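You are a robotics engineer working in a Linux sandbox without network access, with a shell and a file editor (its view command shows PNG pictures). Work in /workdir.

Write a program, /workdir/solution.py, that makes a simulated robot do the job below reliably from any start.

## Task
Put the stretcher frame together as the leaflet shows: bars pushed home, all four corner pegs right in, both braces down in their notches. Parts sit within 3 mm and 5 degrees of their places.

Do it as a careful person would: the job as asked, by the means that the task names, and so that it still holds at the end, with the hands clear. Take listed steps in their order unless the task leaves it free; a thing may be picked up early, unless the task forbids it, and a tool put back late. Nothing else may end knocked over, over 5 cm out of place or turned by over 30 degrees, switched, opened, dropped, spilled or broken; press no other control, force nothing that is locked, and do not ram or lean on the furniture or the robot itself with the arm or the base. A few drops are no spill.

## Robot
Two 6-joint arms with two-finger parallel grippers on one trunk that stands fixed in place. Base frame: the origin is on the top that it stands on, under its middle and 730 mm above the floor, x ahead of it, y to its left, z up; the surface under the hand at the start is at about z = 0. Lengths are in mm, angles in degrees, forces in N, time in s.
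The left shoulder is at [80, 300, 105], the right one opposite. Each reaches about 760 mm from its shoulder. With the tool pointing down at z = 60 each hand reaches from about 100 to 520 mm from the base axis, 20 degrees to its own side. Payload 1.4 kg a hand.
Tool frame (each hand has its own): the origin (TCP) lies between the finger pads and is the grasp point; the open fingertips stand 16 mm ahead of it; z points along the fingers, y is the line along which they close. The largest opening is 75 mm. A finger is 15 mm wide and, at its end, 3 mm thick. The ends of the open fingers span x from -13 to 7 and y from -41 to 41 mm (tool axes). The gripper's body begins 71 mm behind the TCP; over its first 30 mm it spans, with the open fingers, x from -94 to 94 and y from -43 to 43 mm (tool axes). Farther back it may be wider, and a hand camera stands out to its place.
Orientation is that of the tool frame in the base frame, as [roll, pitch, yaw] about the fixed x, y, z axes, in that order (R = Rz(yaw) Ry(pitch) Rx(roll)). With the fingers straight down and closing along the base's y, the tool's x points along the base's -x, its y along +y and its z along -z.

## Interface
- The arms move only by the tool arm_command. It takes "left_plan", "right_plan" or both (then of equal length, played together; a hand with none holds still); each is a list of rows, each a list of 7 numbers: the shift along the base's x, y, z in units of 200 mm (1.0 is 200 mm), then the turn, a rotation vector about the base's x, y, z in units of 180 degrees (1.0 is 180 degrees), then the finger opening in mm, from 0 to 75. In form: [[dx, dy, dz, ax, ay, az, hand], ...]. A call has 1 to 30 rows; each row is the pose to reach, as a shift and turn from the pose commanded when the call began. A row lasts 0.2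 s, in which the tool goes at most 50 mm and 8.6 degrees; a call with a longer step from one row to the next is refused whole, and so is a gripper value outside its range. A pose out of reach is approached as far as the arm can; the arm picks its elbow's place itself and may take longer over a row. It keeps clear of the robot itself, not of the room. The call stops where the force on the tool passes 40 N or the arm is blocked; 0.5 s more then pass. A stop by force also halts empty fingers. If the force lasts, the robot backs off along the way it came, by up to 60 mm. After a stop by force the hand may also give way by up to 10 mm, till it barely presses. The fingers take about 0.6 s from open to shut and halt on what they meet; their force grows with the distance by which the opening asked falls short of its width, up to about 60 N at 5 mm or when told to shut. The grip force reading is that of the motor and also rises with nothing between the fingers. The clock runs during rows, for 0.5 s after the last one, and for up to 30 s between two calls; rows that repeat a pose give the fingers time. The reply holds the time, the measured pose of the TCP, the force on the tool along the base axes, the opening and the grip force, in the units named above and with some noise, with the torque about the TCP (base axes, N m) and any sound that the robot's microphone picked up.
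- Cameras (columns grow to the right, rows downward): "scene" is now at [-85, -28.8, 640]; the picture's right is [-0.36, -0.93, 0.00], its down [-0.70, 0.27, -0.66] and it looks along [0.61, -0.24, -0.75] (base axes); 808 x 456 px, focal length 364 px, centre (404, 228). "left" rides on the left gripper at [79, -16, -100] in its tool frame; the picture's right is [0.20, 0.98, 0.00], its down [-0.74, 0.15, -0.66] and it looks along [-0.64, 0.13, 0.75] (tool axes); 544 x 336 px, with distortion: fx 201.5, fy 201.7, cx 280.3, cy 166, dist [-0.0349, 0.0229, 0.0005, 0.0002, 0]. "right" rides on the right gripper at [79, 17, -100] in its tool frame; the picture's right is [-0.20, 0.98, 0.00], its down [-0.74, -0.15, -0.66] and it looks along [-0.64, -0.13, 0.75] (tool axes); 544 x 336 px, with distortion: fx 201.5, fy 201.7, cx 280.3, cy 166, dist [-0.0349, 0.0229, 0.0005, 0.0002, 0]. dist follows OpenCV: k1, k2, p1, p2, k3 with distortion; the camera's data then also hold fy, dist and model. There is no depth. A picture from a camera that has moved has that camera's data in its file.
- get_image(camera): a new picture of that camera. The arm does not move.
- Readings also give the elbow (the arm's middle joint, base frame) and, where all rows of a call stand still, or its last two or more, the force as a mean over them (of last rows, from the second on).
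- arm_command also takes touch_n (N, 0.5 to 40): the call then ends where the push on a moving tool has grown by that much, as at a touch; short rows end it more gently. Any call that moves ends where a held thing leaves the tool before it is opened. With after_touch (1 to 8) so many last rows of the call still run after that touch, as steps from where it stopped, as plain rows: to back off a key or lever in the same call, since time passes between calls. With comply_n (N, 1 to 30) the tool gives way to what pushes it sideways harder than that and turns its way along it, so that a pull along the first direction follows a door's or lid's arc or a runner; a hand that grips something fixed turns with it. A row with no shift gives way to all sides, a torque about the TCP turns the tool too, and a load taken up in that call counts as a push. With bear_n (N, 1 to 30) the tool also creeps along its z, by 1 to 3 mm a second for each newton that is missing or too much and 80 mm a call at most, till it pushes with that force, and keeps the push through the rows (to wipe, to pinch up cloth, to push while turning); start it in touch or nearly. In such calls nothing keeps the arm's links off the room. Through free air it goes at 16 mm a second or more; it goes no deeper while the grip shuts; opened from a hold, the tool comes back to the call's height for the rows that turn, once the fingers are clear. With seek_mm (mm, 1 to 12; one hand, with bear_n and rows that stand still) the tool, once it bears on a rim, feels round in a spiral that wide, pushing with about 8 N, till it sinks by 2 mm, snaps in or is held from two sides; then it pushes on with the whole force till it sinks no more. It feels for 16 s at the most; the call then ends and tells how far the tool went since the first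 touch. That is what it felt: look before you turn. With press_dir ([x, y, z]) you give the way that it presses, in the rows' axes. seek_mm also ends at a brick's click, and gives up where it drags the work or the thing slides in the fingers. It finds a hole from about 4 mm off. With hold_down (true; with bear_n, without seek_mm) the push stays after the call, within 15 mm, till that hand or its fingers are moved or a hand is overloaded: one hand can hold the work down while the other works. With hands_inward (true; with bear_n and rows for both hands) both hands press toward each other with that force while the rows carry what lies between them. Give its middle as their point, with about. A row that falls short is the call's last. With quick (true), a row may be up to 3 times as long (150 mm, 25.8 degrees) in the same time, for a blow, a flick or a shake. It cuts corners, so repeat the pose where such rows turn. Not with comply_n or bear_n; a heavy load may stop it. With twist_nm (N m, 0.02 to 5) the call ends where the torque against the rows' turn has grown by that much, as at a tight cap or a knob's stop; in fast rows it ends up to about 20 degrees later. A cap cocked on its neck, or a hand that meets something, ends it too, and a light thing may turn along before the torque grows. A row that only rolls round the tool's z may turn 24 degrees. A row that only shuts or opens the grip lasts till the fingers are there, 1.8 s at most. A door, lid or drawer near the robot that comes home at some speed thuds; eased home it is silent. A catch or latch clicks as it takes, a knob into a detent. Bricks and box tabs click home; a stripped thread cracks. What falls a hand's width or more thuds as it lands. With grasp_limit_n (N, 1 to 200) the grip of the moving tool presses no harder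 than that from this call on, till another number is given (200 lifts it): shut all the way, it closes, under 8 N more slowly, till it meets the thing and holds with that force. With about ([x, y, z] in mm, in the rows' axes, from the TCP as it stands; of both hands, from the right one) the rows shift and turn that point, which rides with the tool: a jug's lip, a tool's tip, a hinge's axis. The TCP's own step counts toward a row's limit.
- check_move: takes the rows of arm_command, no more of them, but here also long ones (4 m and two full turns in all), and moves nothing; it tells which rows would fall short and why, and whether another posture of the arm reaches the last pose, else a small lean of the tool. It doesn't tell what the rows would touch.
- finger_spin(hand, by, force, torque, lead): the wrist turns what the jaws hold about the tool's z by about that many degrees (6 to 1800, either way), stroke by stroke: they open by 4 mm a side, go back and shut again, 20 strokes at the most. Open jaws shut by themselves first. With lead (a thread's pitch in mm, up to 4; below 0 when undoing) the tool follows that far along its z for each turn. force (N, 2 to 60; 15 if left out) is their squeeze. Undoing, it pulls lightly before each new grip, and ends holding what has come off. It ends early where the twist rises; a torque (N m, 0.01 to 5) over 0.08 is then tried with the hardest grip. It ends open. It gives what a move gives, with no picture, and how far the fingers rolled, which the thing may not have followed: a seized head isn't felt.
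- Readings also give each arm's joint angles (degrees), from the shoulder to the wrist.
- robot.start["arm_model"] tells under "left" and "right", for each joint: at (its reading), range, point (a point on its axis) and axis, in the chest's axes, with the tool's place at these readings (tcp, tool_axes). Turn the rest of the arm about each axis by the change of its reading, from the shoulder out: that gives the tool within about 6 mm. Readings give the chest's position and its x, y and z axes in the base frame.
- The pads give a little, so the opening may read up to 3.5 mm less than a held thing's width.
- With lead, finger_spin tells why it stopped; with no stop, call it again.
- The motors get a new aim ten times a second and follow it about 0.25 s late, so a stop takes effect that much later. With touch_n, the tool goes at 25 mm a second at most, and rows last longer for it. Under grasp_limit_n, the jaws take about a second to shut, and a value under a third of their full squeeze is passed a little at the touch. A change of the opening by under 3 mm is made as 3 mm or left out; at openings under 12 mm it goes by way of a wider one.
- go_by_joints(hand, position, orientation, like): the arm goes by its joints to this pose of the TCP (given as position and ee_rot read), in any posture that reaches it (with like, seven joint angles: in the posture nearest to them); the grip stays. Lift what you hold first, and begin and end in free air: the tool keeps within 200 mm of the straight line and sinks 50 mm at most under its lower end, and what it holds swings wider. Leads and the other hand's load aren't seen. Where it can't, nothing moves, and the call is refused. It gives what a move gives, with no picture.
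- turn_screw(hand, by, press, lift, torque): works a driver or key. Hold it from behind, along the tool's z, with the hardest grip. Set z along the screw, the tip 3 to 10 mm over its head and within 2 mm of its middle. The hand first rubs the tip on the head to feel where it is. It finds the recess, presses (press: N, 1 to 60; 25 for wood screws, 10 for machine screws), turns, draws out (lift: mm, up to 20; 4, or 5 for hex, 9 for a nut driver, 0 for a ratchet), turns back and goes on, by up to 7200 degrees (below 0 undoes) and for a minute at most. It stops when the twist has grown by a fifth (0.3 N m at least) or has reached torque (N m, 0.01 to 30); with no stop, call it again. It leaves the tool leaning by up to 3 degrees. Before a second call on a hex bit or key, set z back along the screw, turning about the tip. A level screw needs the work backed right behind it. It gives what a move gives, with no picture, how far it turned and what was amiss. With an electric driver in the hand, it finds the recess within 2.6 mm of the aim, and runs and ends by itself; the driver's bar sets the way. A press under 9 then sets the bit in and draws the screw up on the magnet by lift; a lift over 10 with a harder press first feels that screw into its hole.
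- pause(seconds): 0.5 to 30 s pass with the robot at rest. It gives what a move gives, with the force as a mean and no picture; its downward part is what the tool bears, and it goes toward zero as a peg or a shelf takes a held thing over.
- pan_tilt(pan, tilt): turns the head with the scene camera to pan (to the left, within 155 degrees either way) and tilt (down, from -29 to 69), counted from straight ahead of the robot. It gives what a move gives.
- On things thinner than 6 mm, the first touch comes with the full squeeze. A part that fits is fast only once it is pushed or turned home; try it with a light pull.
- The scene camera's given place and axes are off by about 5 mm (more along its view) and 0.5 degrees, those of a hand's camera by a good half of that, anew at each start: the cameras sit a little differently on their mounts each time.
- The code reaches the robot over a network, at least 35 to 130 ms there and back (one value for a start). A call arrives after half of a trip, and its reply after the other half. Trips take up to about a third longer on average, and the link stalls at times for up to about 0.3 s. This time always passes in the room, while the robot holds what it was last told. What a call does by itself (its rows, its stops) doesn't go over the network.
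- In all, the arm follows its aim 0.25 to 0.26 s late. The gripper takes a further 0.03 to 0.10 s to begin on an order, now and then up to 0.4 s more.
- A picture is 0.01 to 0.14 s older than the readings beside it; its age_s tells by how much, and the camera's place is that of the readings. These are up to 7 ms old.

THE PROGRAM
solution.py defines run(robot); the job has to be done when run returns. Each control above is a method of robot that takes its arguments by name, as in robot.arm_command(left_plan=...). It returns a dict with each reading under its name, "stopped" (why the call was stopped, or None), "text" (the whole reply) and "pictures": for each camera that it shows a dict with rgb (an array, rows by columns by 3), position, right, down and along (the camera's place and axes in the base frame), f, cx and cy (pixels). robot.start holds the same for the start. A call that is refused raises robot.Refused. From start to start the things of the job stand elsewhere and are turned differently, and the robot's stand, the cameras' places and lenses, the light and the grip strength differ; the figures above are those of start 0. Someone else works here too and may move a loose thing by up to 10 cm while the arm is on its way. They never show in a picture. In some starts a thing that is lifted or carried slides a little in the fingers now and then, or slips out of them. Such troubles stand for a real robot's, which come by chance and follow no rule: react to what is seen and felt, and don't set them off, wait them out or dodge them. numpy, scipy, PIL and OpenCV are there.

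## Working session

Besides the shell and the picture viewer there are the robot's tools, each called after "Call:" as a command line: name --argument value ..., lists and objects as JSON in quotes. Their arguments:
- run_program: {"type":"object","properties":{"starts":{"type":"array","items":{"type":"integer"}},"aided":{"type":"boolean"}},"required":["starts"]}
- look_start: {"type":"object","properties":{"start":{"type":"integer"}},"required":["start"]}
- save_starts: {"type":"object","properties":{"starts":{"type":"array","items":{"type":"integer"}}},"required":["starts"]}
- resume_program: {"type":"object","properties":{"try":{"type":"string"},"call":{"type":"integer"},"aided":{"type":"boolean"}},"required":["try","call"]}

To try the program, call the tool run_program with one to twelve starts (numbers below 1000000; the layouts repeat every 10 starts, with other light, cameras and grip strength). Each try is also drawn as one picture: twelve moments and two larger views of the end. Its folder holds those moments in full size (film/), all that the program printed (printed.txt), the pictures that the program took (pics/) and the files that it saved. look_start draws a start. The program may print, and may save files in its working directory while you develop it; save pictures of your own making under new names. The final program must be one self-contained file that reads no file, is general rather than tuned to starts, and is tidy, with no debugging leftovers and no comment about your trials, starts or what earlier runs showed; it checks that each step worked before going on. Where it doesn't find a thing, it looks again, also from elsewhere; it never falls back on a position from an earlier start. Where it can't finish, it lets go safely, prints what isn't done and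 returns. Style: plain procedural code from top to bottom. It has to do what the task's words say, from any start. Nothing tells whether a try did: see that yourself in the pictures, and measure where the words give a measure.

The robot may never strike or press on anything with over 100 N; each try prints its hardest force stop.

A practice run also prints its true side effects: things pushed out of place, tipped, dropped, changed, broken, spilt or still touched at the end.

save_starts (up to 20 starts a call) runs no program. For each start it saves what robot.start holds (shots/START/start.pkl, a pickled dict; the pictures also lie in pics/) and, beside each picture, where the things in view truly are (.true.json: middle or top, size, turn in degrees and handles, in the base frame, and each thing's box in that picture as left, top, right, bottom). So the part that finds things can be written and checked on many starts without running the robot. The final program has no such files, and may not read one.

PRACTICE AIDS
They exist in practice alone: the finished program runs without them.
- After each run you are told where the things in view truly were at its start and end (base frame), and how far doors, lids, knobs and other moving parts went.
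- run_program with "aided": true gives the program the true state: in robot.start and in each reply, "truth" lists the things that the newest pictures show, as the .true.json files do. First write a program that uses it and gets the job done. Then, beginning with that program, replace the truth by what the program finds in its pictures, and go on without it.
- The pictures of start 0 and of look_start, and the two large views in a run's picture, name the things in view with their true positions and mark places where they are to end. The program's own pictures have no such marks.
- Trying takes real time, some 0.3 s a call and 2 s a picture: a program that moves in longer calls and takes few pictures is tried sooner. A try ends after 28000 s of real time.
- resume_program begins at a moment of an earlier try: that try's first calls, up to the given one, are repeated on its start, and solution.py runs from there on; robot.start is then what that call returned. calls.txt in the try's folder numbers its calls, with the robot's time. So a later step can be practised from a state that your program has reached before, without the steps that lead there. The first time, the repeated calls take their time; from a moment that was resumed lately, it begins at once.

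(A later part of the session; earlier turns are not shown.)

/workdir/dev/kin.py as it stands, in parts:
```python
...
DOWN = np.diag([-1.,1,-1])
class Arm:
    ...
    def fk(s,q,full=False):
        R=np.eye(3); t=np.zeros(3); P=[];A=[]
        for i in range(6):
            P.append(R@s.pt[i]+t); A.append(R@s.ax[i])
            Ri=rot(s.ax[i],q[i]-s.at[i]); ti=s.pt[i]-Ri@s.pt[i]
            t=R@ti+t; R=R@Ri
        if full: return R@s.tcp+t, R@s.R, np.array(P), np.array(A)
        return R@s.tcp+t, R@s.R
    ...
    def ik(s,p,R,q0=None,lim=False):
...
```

View /workdir/tmp/m0.png

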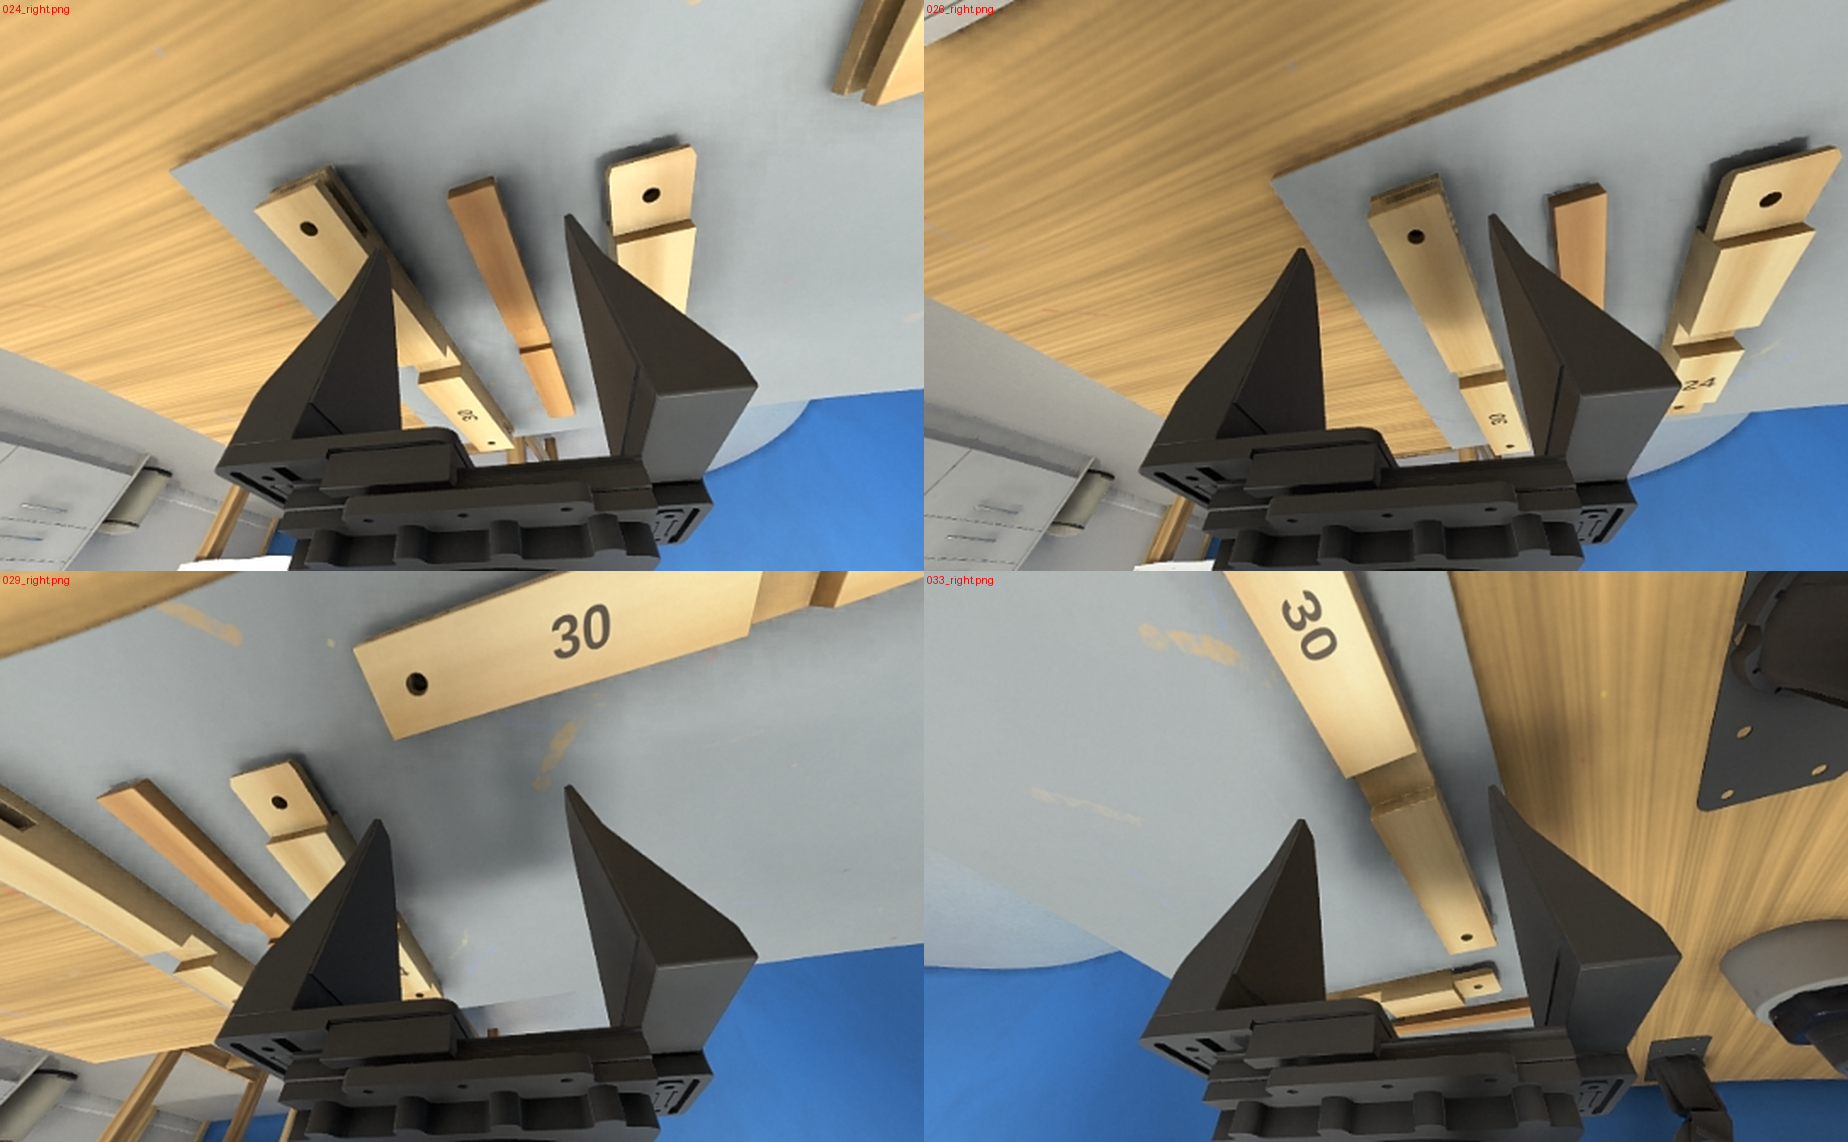

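View /workdir/tmp/m1.png

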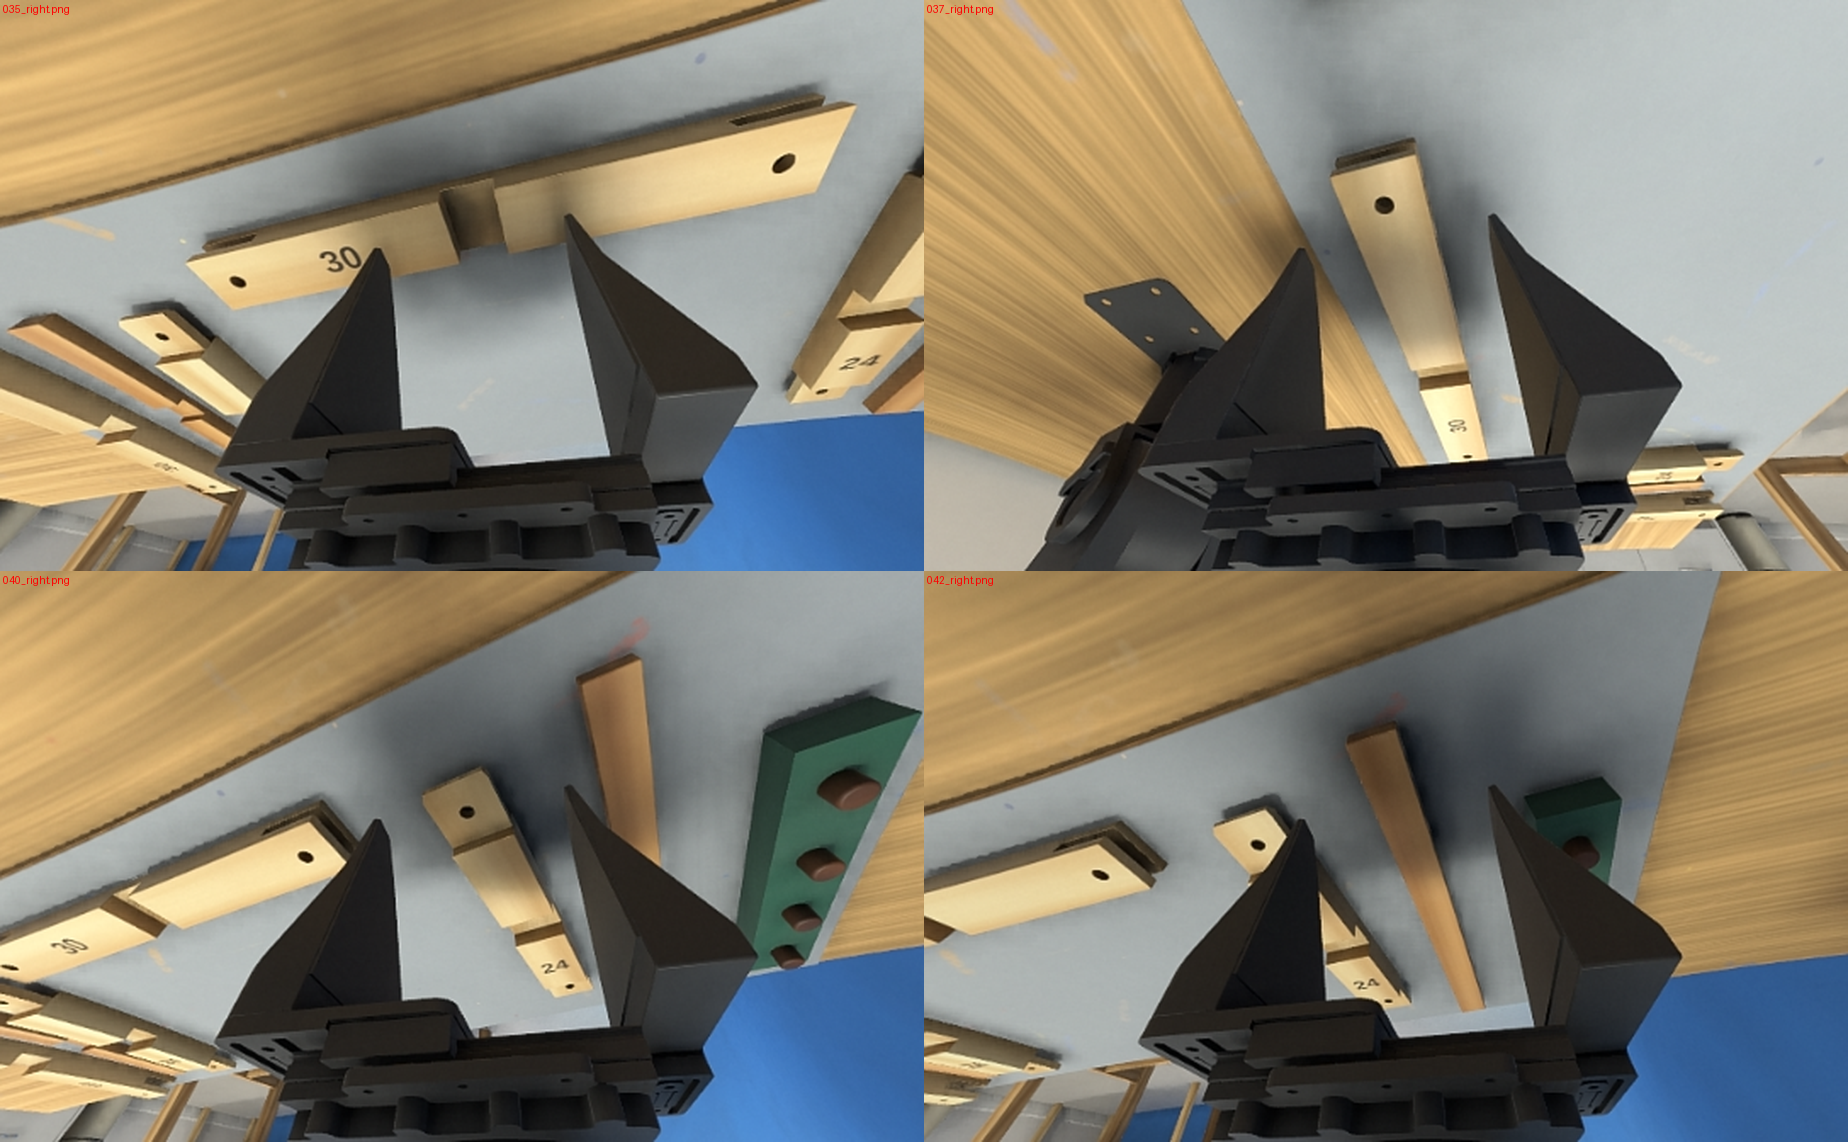

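View /workdir/tmp/m2.png

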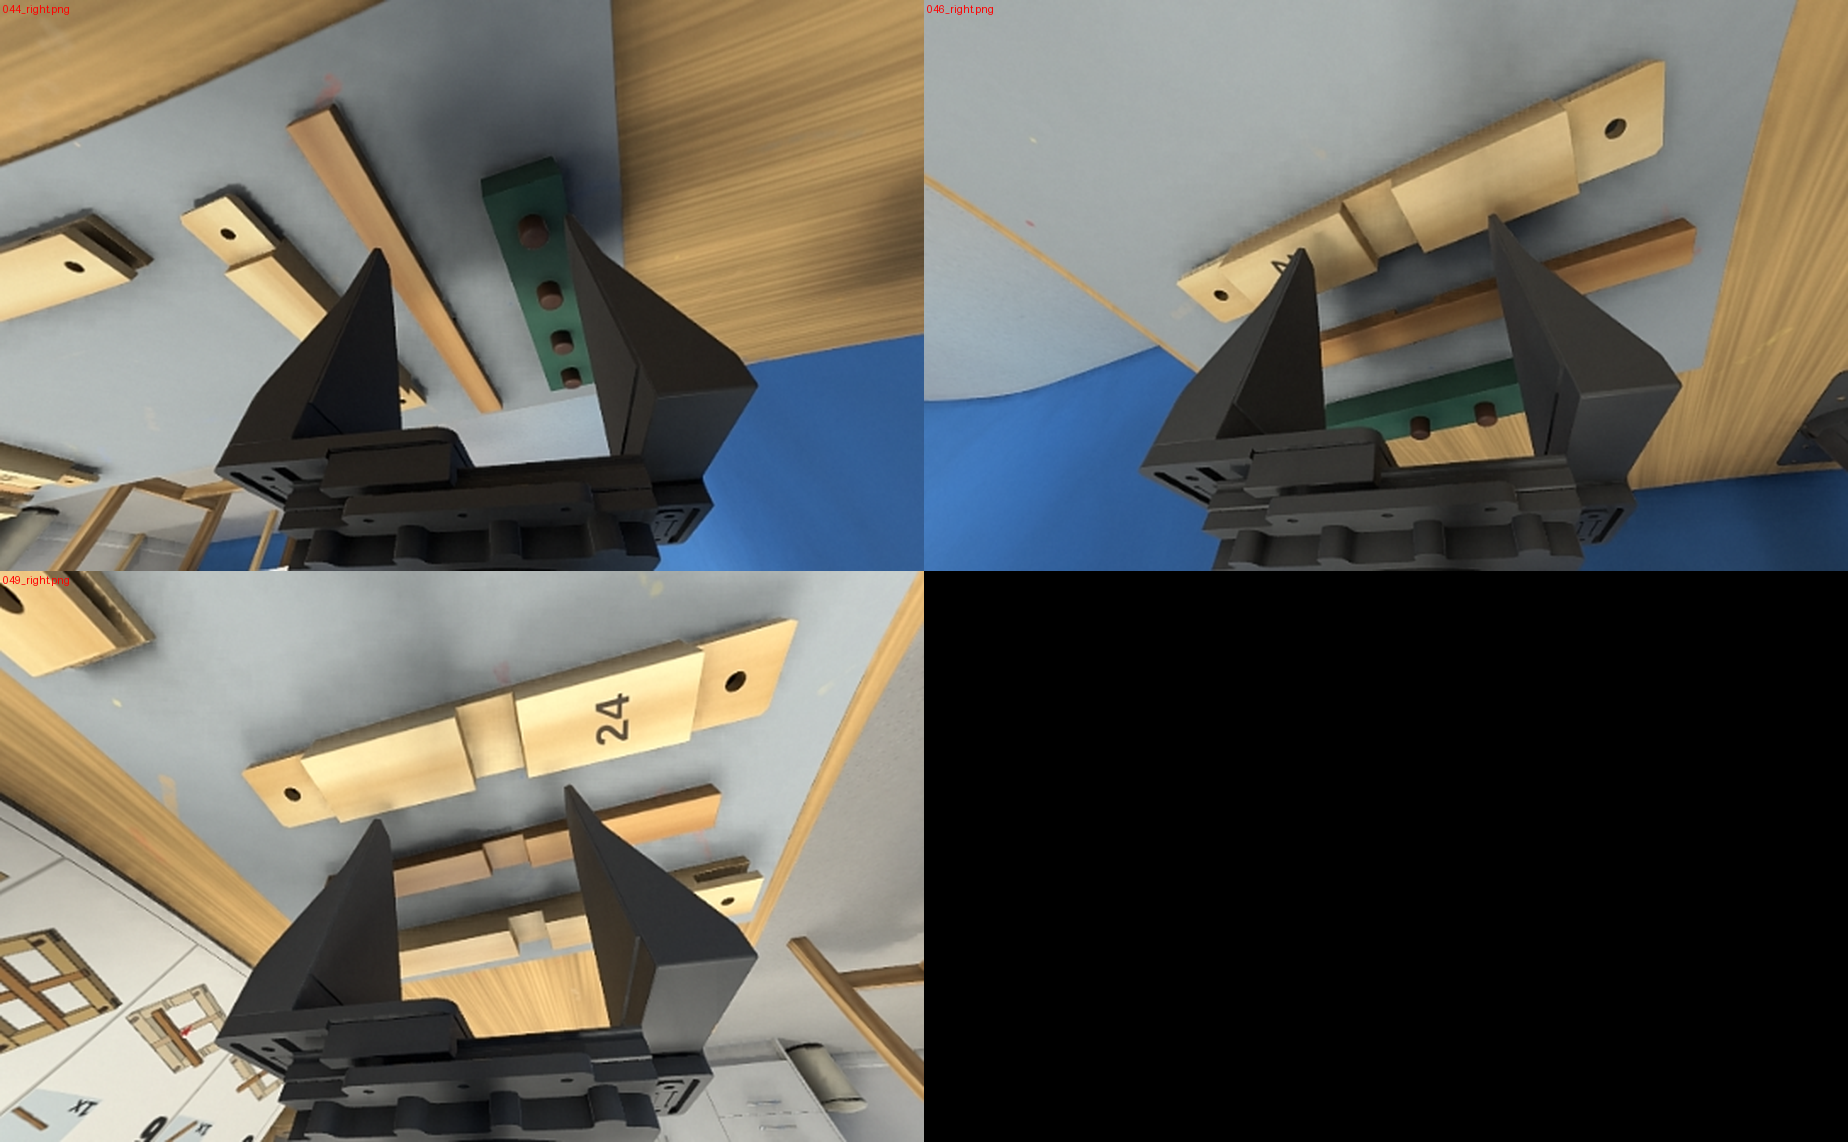

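```bash
cd /workdir; cat > dev/crop.py <<'EOF'
import sys
from PIL import Image
# out size f x y w ...
out=sys.argv[1]; S=int(sys.argv[2]); a=sys.argv[3:]
ims=[]
for i in range(0,len(a),4):
    x,y,w=map(int,a[i+1:i+4]); ims.append(Image.open(a[i]).convert('RGB').crop((x-w//2,y-w//2,x+w//2,y+w//2)).resize((S,S),Image.BICUBIC))
c=min(3,len(ims))
W=Image.new('RGB',(S*c,S*((len(ims)+c-1)//c)))
for n,im in enumerate(ims): W.paste(im,((n%c)*S,(n//c)*S))
W.save(out)
EOF
P=runs/004_start0/pics; python3 dev/crop.py tmp/m0.png 520 $P/026_right.png 495 120 100 $P/035_right.png 465 85 100 $P/046_right.png 405 75 100 $P/040_right.png 495 125 100 $P/022_right.png 400 70 100 $P/035_right.png 280 125 100
```

```text
(no output)
```

View /workdir/tmp/m0.png

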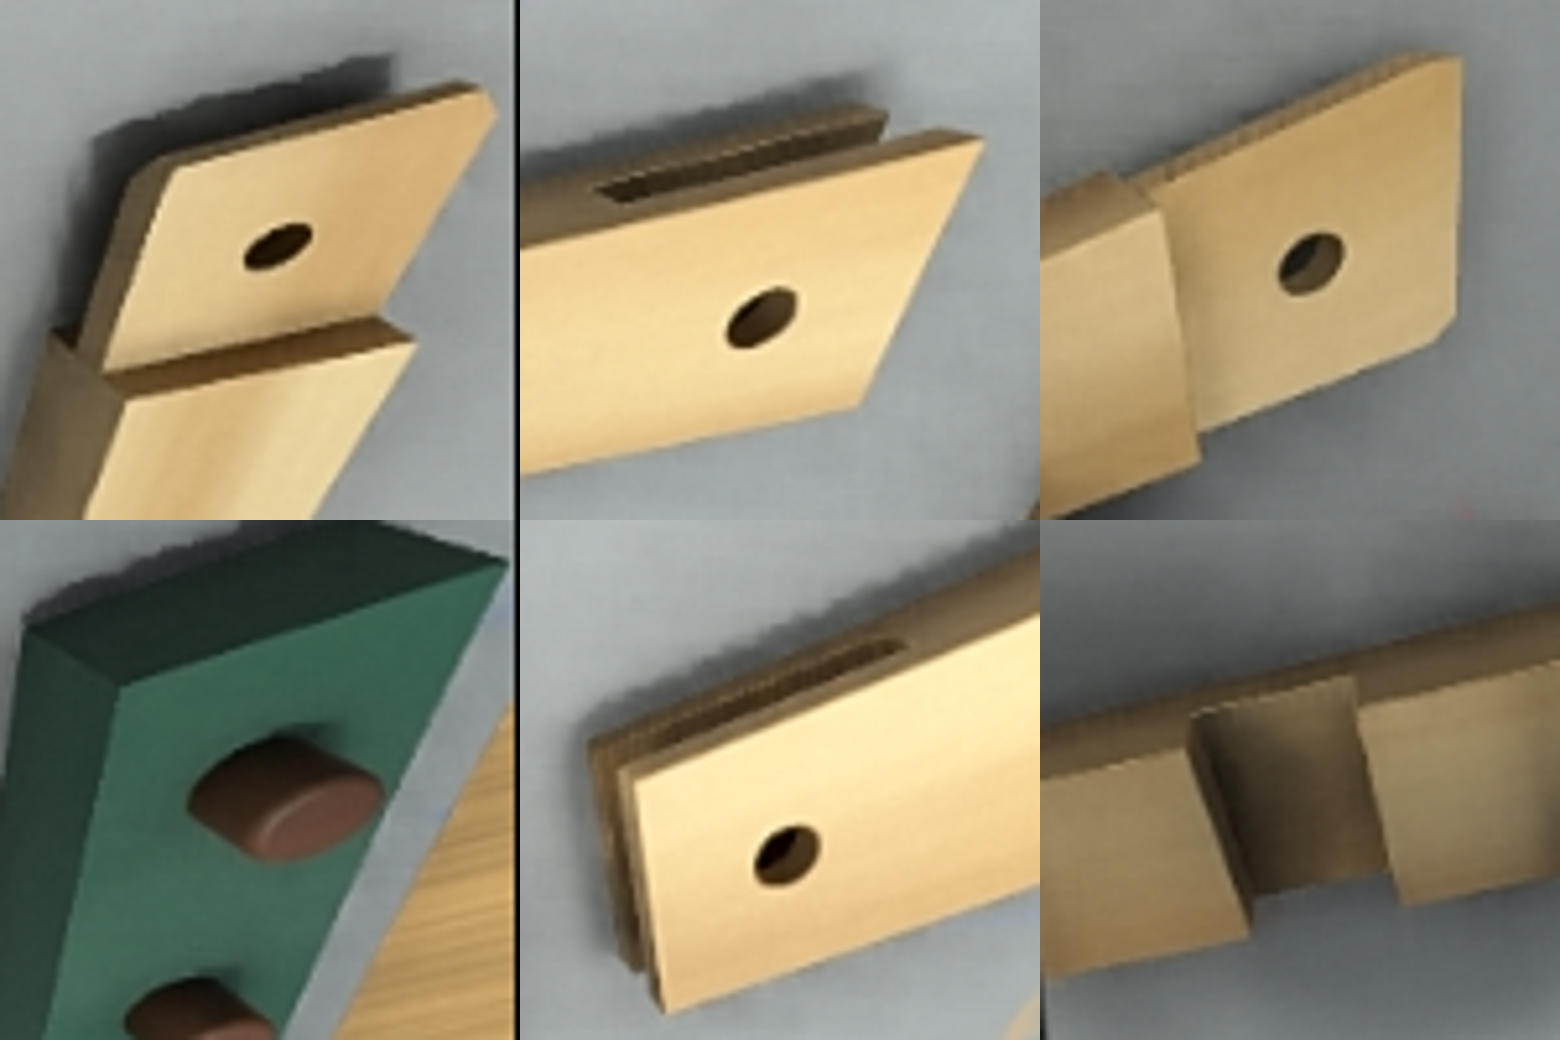

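```bash
cd /workdir; cat > dev/logw.py <<'EOF'
import pickle
class Log:
    def __init__(s, robot):
        s.r=robot; s.start=robot.start; s.Refused=robot.Refused; s.f=open('log.pkl','wb'); s.n=0
        pickle.dump(('start',{},robot.start),s.f); s.f.flush()
    def __getattr__(s,name):
        def call(**kw):
            r=getattr(s.r,name)(**kw); s.n+=1
            pickle.dump((name,kw,r),s.f); s.f.flush()
            return r
        return call
def load(run):
    out=[]; f=open(run+'/log.pkl','rb')
    while True:
        try: out.append(pickle.load(f))
        except EOFError: return out
EOF
cat dev/kin.py dev/logw.py > solution.py; cat >> solution.py <<'EOF'

def run(robot):
    robot=Log(robot)
    A=Arm(robot.start,'right')
    np.set_printoptions(precision=2,suppress=True,linewidth=200)
    st={}
    def goq(q):
        p,R=A.fk(q)
        r = robot.go_by_joints(hand='right', position=list(map(float,p)), orientation=list(map(float,Rot.from_matrix(R).as_euler('xyz',degrees=True))), like=list(map(float,[q[0],q[1],0,q[2],q[3],q[4],q[5]])))
        st['q']=np.array(q,float); show(r,'go')
    def show(r,tag):
        qm=np.array(r['right_joint angles'])[A.idx]
        print(tag,r['time'],st['q'],qm,st['q']-qm,r['right_position'],r['right_ft_force'],r['right_moment'])
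    def stepq(dq,n=1,hold=0):
        p0,R0=A.fk(st['q']); rows=[]
        for i in range(n):
            p,R=A.fk(st['q']+np.array(dq)*(i+1)/n)
            rows.append(list(map(float,np.r_[(p-p0)/200,Rot.from_matrix(R@R0.T).as_rotvec()/np.pi,75])))
        rows+=[rows[-1]]*hold
        r=robot.arm_command(right_plan=rows); st['q']=st['q']+dq; show(r,'st')
    q0,e,m=A.ik(np.array([350,-380,90.]),DOWN)
    goq(q0)
    show(robot.pause(seconds=1),'pause')
    show(robot.pause(seconds=1),'pause')
    s=np.array([.25,.25,.25,.5,.5,1.])
    for i in range(12): stepq(s)
    show(robot.pause(seconds=1),'pause')
    for i in range(22): stepq(-s)
    show(robot.pause(seconds=1),'pause')
    for i in range(20): stepq(s)
    for k in range(3):
        stepq(-s*20,5); show(robot.pause(seconds=1),'pause')
        stepq(s*20,5); show(robot.pause(seconds=1),'pause')
    stepq(-s*20,25); show(robot.pause(seconds=1),'pause')
    stepq(s*20,25); show(robot.pause(seconds=1),'pause')
    for i in range(12): stepq(s*.3)
    goq(q0)
    r=robot.get_image(camera='right'); print(r)
EOF
```

```text
(no output)
```

Call:
run_program --starts '[4]'

```text
start 4: the program ran to its end; ended at 92 s after 89 calls; force stops 0; side effects: none; picture: runs/005_start4/film.png
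truly, at the start (base frame, mm): long stretcher bar middle [250.0, -305.0, 23.0], turned 90.0 degrees; long stretcher bar middle [375.0, -680.0, 23.0], turned -179.0 degrees; short stretcher bar middle [385.0, -530.0, 23.0], turned 88.0 degrees; short stretcher bar middle [365.0, -80.0, 23.0], turned 92.0 degrees; short cross brace middle [375.0, -605.0, 18.0], turned 180.0 degrees; long cross brace middle [375.0, -5.0, 18.0], turned 180.0 degrees; corner peg middle [460.0, 80.0, 32.0], turned 90.0 degrees; corner peg middle [410.0, 80.0, 32.0], turned 90.0 degrees; corner peg middle [360.0, 80.0, 32.0], turned 90.0 degrees; corner peg middle [310.0, 80.0, 32.0], turned 90.0 degrees; work board middle [375.0, -305.0, 6.0], turned 90.0 degrees; peg holder middle [385.0, 80.0, 24.0], turned 90.0 degrees
truly, at the end (base frame, mm): long stretcher bar middle [250.0, -305.0, 23.0], turned 90.0 degrees; long stretcher bar middle [375.0, -680.0, 23.0], turned -179.0 degrees; short stretcher bar middle [385.0, -530.0, 23.0], turned 88.0 degrees; short stretcher bar middle [365.0, -80.0, 23.0], turned 92.0 degrees; short cross brace middle [375.0, -605.0, 18.0], turned 180.0 degrees; long cross brace middle [375.0, -5.0, 18.0], turned 180.0 degrees; corner peg middle [460.0, 80.0, 32.0], turned 90.0 degrees; corner peg middle [410.0, 80.0, 32.0], turned 90.0 degrees; corner peg middle [360.0, 80.0, 32.0], turned 90.0 degrees; corner peg middle [310.0, 80.0, 32.0], turned 90.0 degrees; work board middle [375.0, -305.0, 6.0], turned 90.0 degrees; peg holder middle [385.0, 80.0, 24.0], turned 90.0 degrees; leaflet middle [23.0, -642.0, 133.0], turned 96.0 degrees
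10.38  19.11  97.33  75.96  96.19  -1.08] [-10.9  18.2  96.2  75.   95.4  -1.9] [0.52 0.91 1.13 0.96 0.79 0.82] [319.2, -367.6, 80.2] [0.3, -0.1, 2.4] [0.05, -0.09, 0.07]
st 88.6 [-10.31  19.19  97.41  76.11  96.34  -0.78] [-10.7  18.3  96.4  75.2  95.7  -1.2] [0.39 0.89 1.01 0.91 0.64 0.42] [318.2, -366.2, 79.5] [-0.5, -1.7, 1.9] [0.06, -0.15, 0.05]
st 89.3 [-10.23  19.26  97.48  76.26  96.49  -0.48] [-10.6  18.3  96.4  75.4  95.7  -1.1] [0.37 0.96 1.08 0.86 0.79 0.62] [317.5, -365.9, 79.7] [0.1, -1.7, 1.9] [0.06, -0.11, 0.04]
st 90.1 [-10.16  19.34  97.56  76.41  96.64  -0.18] [-10.6  18.4  96.5  75.5  95.8  -1. ] [0.44 0.94 1.06 0.91 0.84 0.82] [316.8, -365.9, 79.4] [-0.1, -1.5, 2.2] [0.07, -0.1, 0.08]
st 90.9 [-10.08  19.41  97.63  76.56  96.79   0.12] [-10.5  18.5  96.5  75.8  96.   -0.5] [0.42 0.91 1.13 0.76 0.79 0.62] [315.8, -365.4, 79.2] [0.9, -2.1, 2.3] [0.04, -0.13, 0.07]
go 91.7 [-13.48  16.01  94.23  69.76  89.99 -13.48] [-13.   17.7  95.2  71.6  91.8 -10.7] [-0.48 -1.69 -0.97 -1.84 -1.81 -2.78] [337.3, -377.7, 80.5] [0.8, -0.8, -3.4] [0.0, 0.07, -0.05]
{'stopped': None, 'text': 'taken', 'taken': '', 'pictures': {'right': {'position': array([ 269.3, -357.9,  185.5]), 'right': array([ 0.23,  0.97, -0.03]), 'down': array([ 0.78, -0.17,  0.61]), 'along': array([ 0.58, -0.16, -0.8 ]), 'f': 201.5, 'cx': 280.3, 'cy': 166.0, 'fy': 201.7, 'dist': array([-0.03,  0.02,  0.  ,  0.  ,  0.  ]), 'model': 'radial', 'age_s': 0.016, 'rgb': array([[[167, 169, 168],
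        [171, 171, 170],
        [172, 176, 171],
        ...,
        [175, 176, 171],
        [171, 174, 170],
        [173, 175, 175]],

       [[169, 170, 167],
        [167, 168, 165],
        [172, 175, 169],
        ...,
        [172, 176, 170],
        [170, 174, 171],
        [170, 176, 174]],

       [[171, 175, 170],
        [168, 171, 169],
        [171, 173, 169],
        ...,
        [173, 175, 169],
        [170, 174, 170],
        [172, 178, 174]],

       ...,

       [[134, 131, 122],
        [140, 137, 127],
        [145, 143, 134],
        ...,
        [ 36,  76, 129],
        [ 38,  77, 129],
        [ 42,  80, 132]],

       [[130, 128, 117],
        [127, 127, 115],
        [132, 132, 121],
        ...,
        [ 38,  80, 133],
        [ 36,  78, 132],
        [ 36,  75, 129]],

       [[133, 133, 123],
        [132, 130, 120],
        [132, 130, 119],
        ...,
        [ 43,  83, 138],
        [ 39,  79, 133],
        [ 42,  80, 134]]], shape=(336, 544, 3), dtype=uint8)}}}
```

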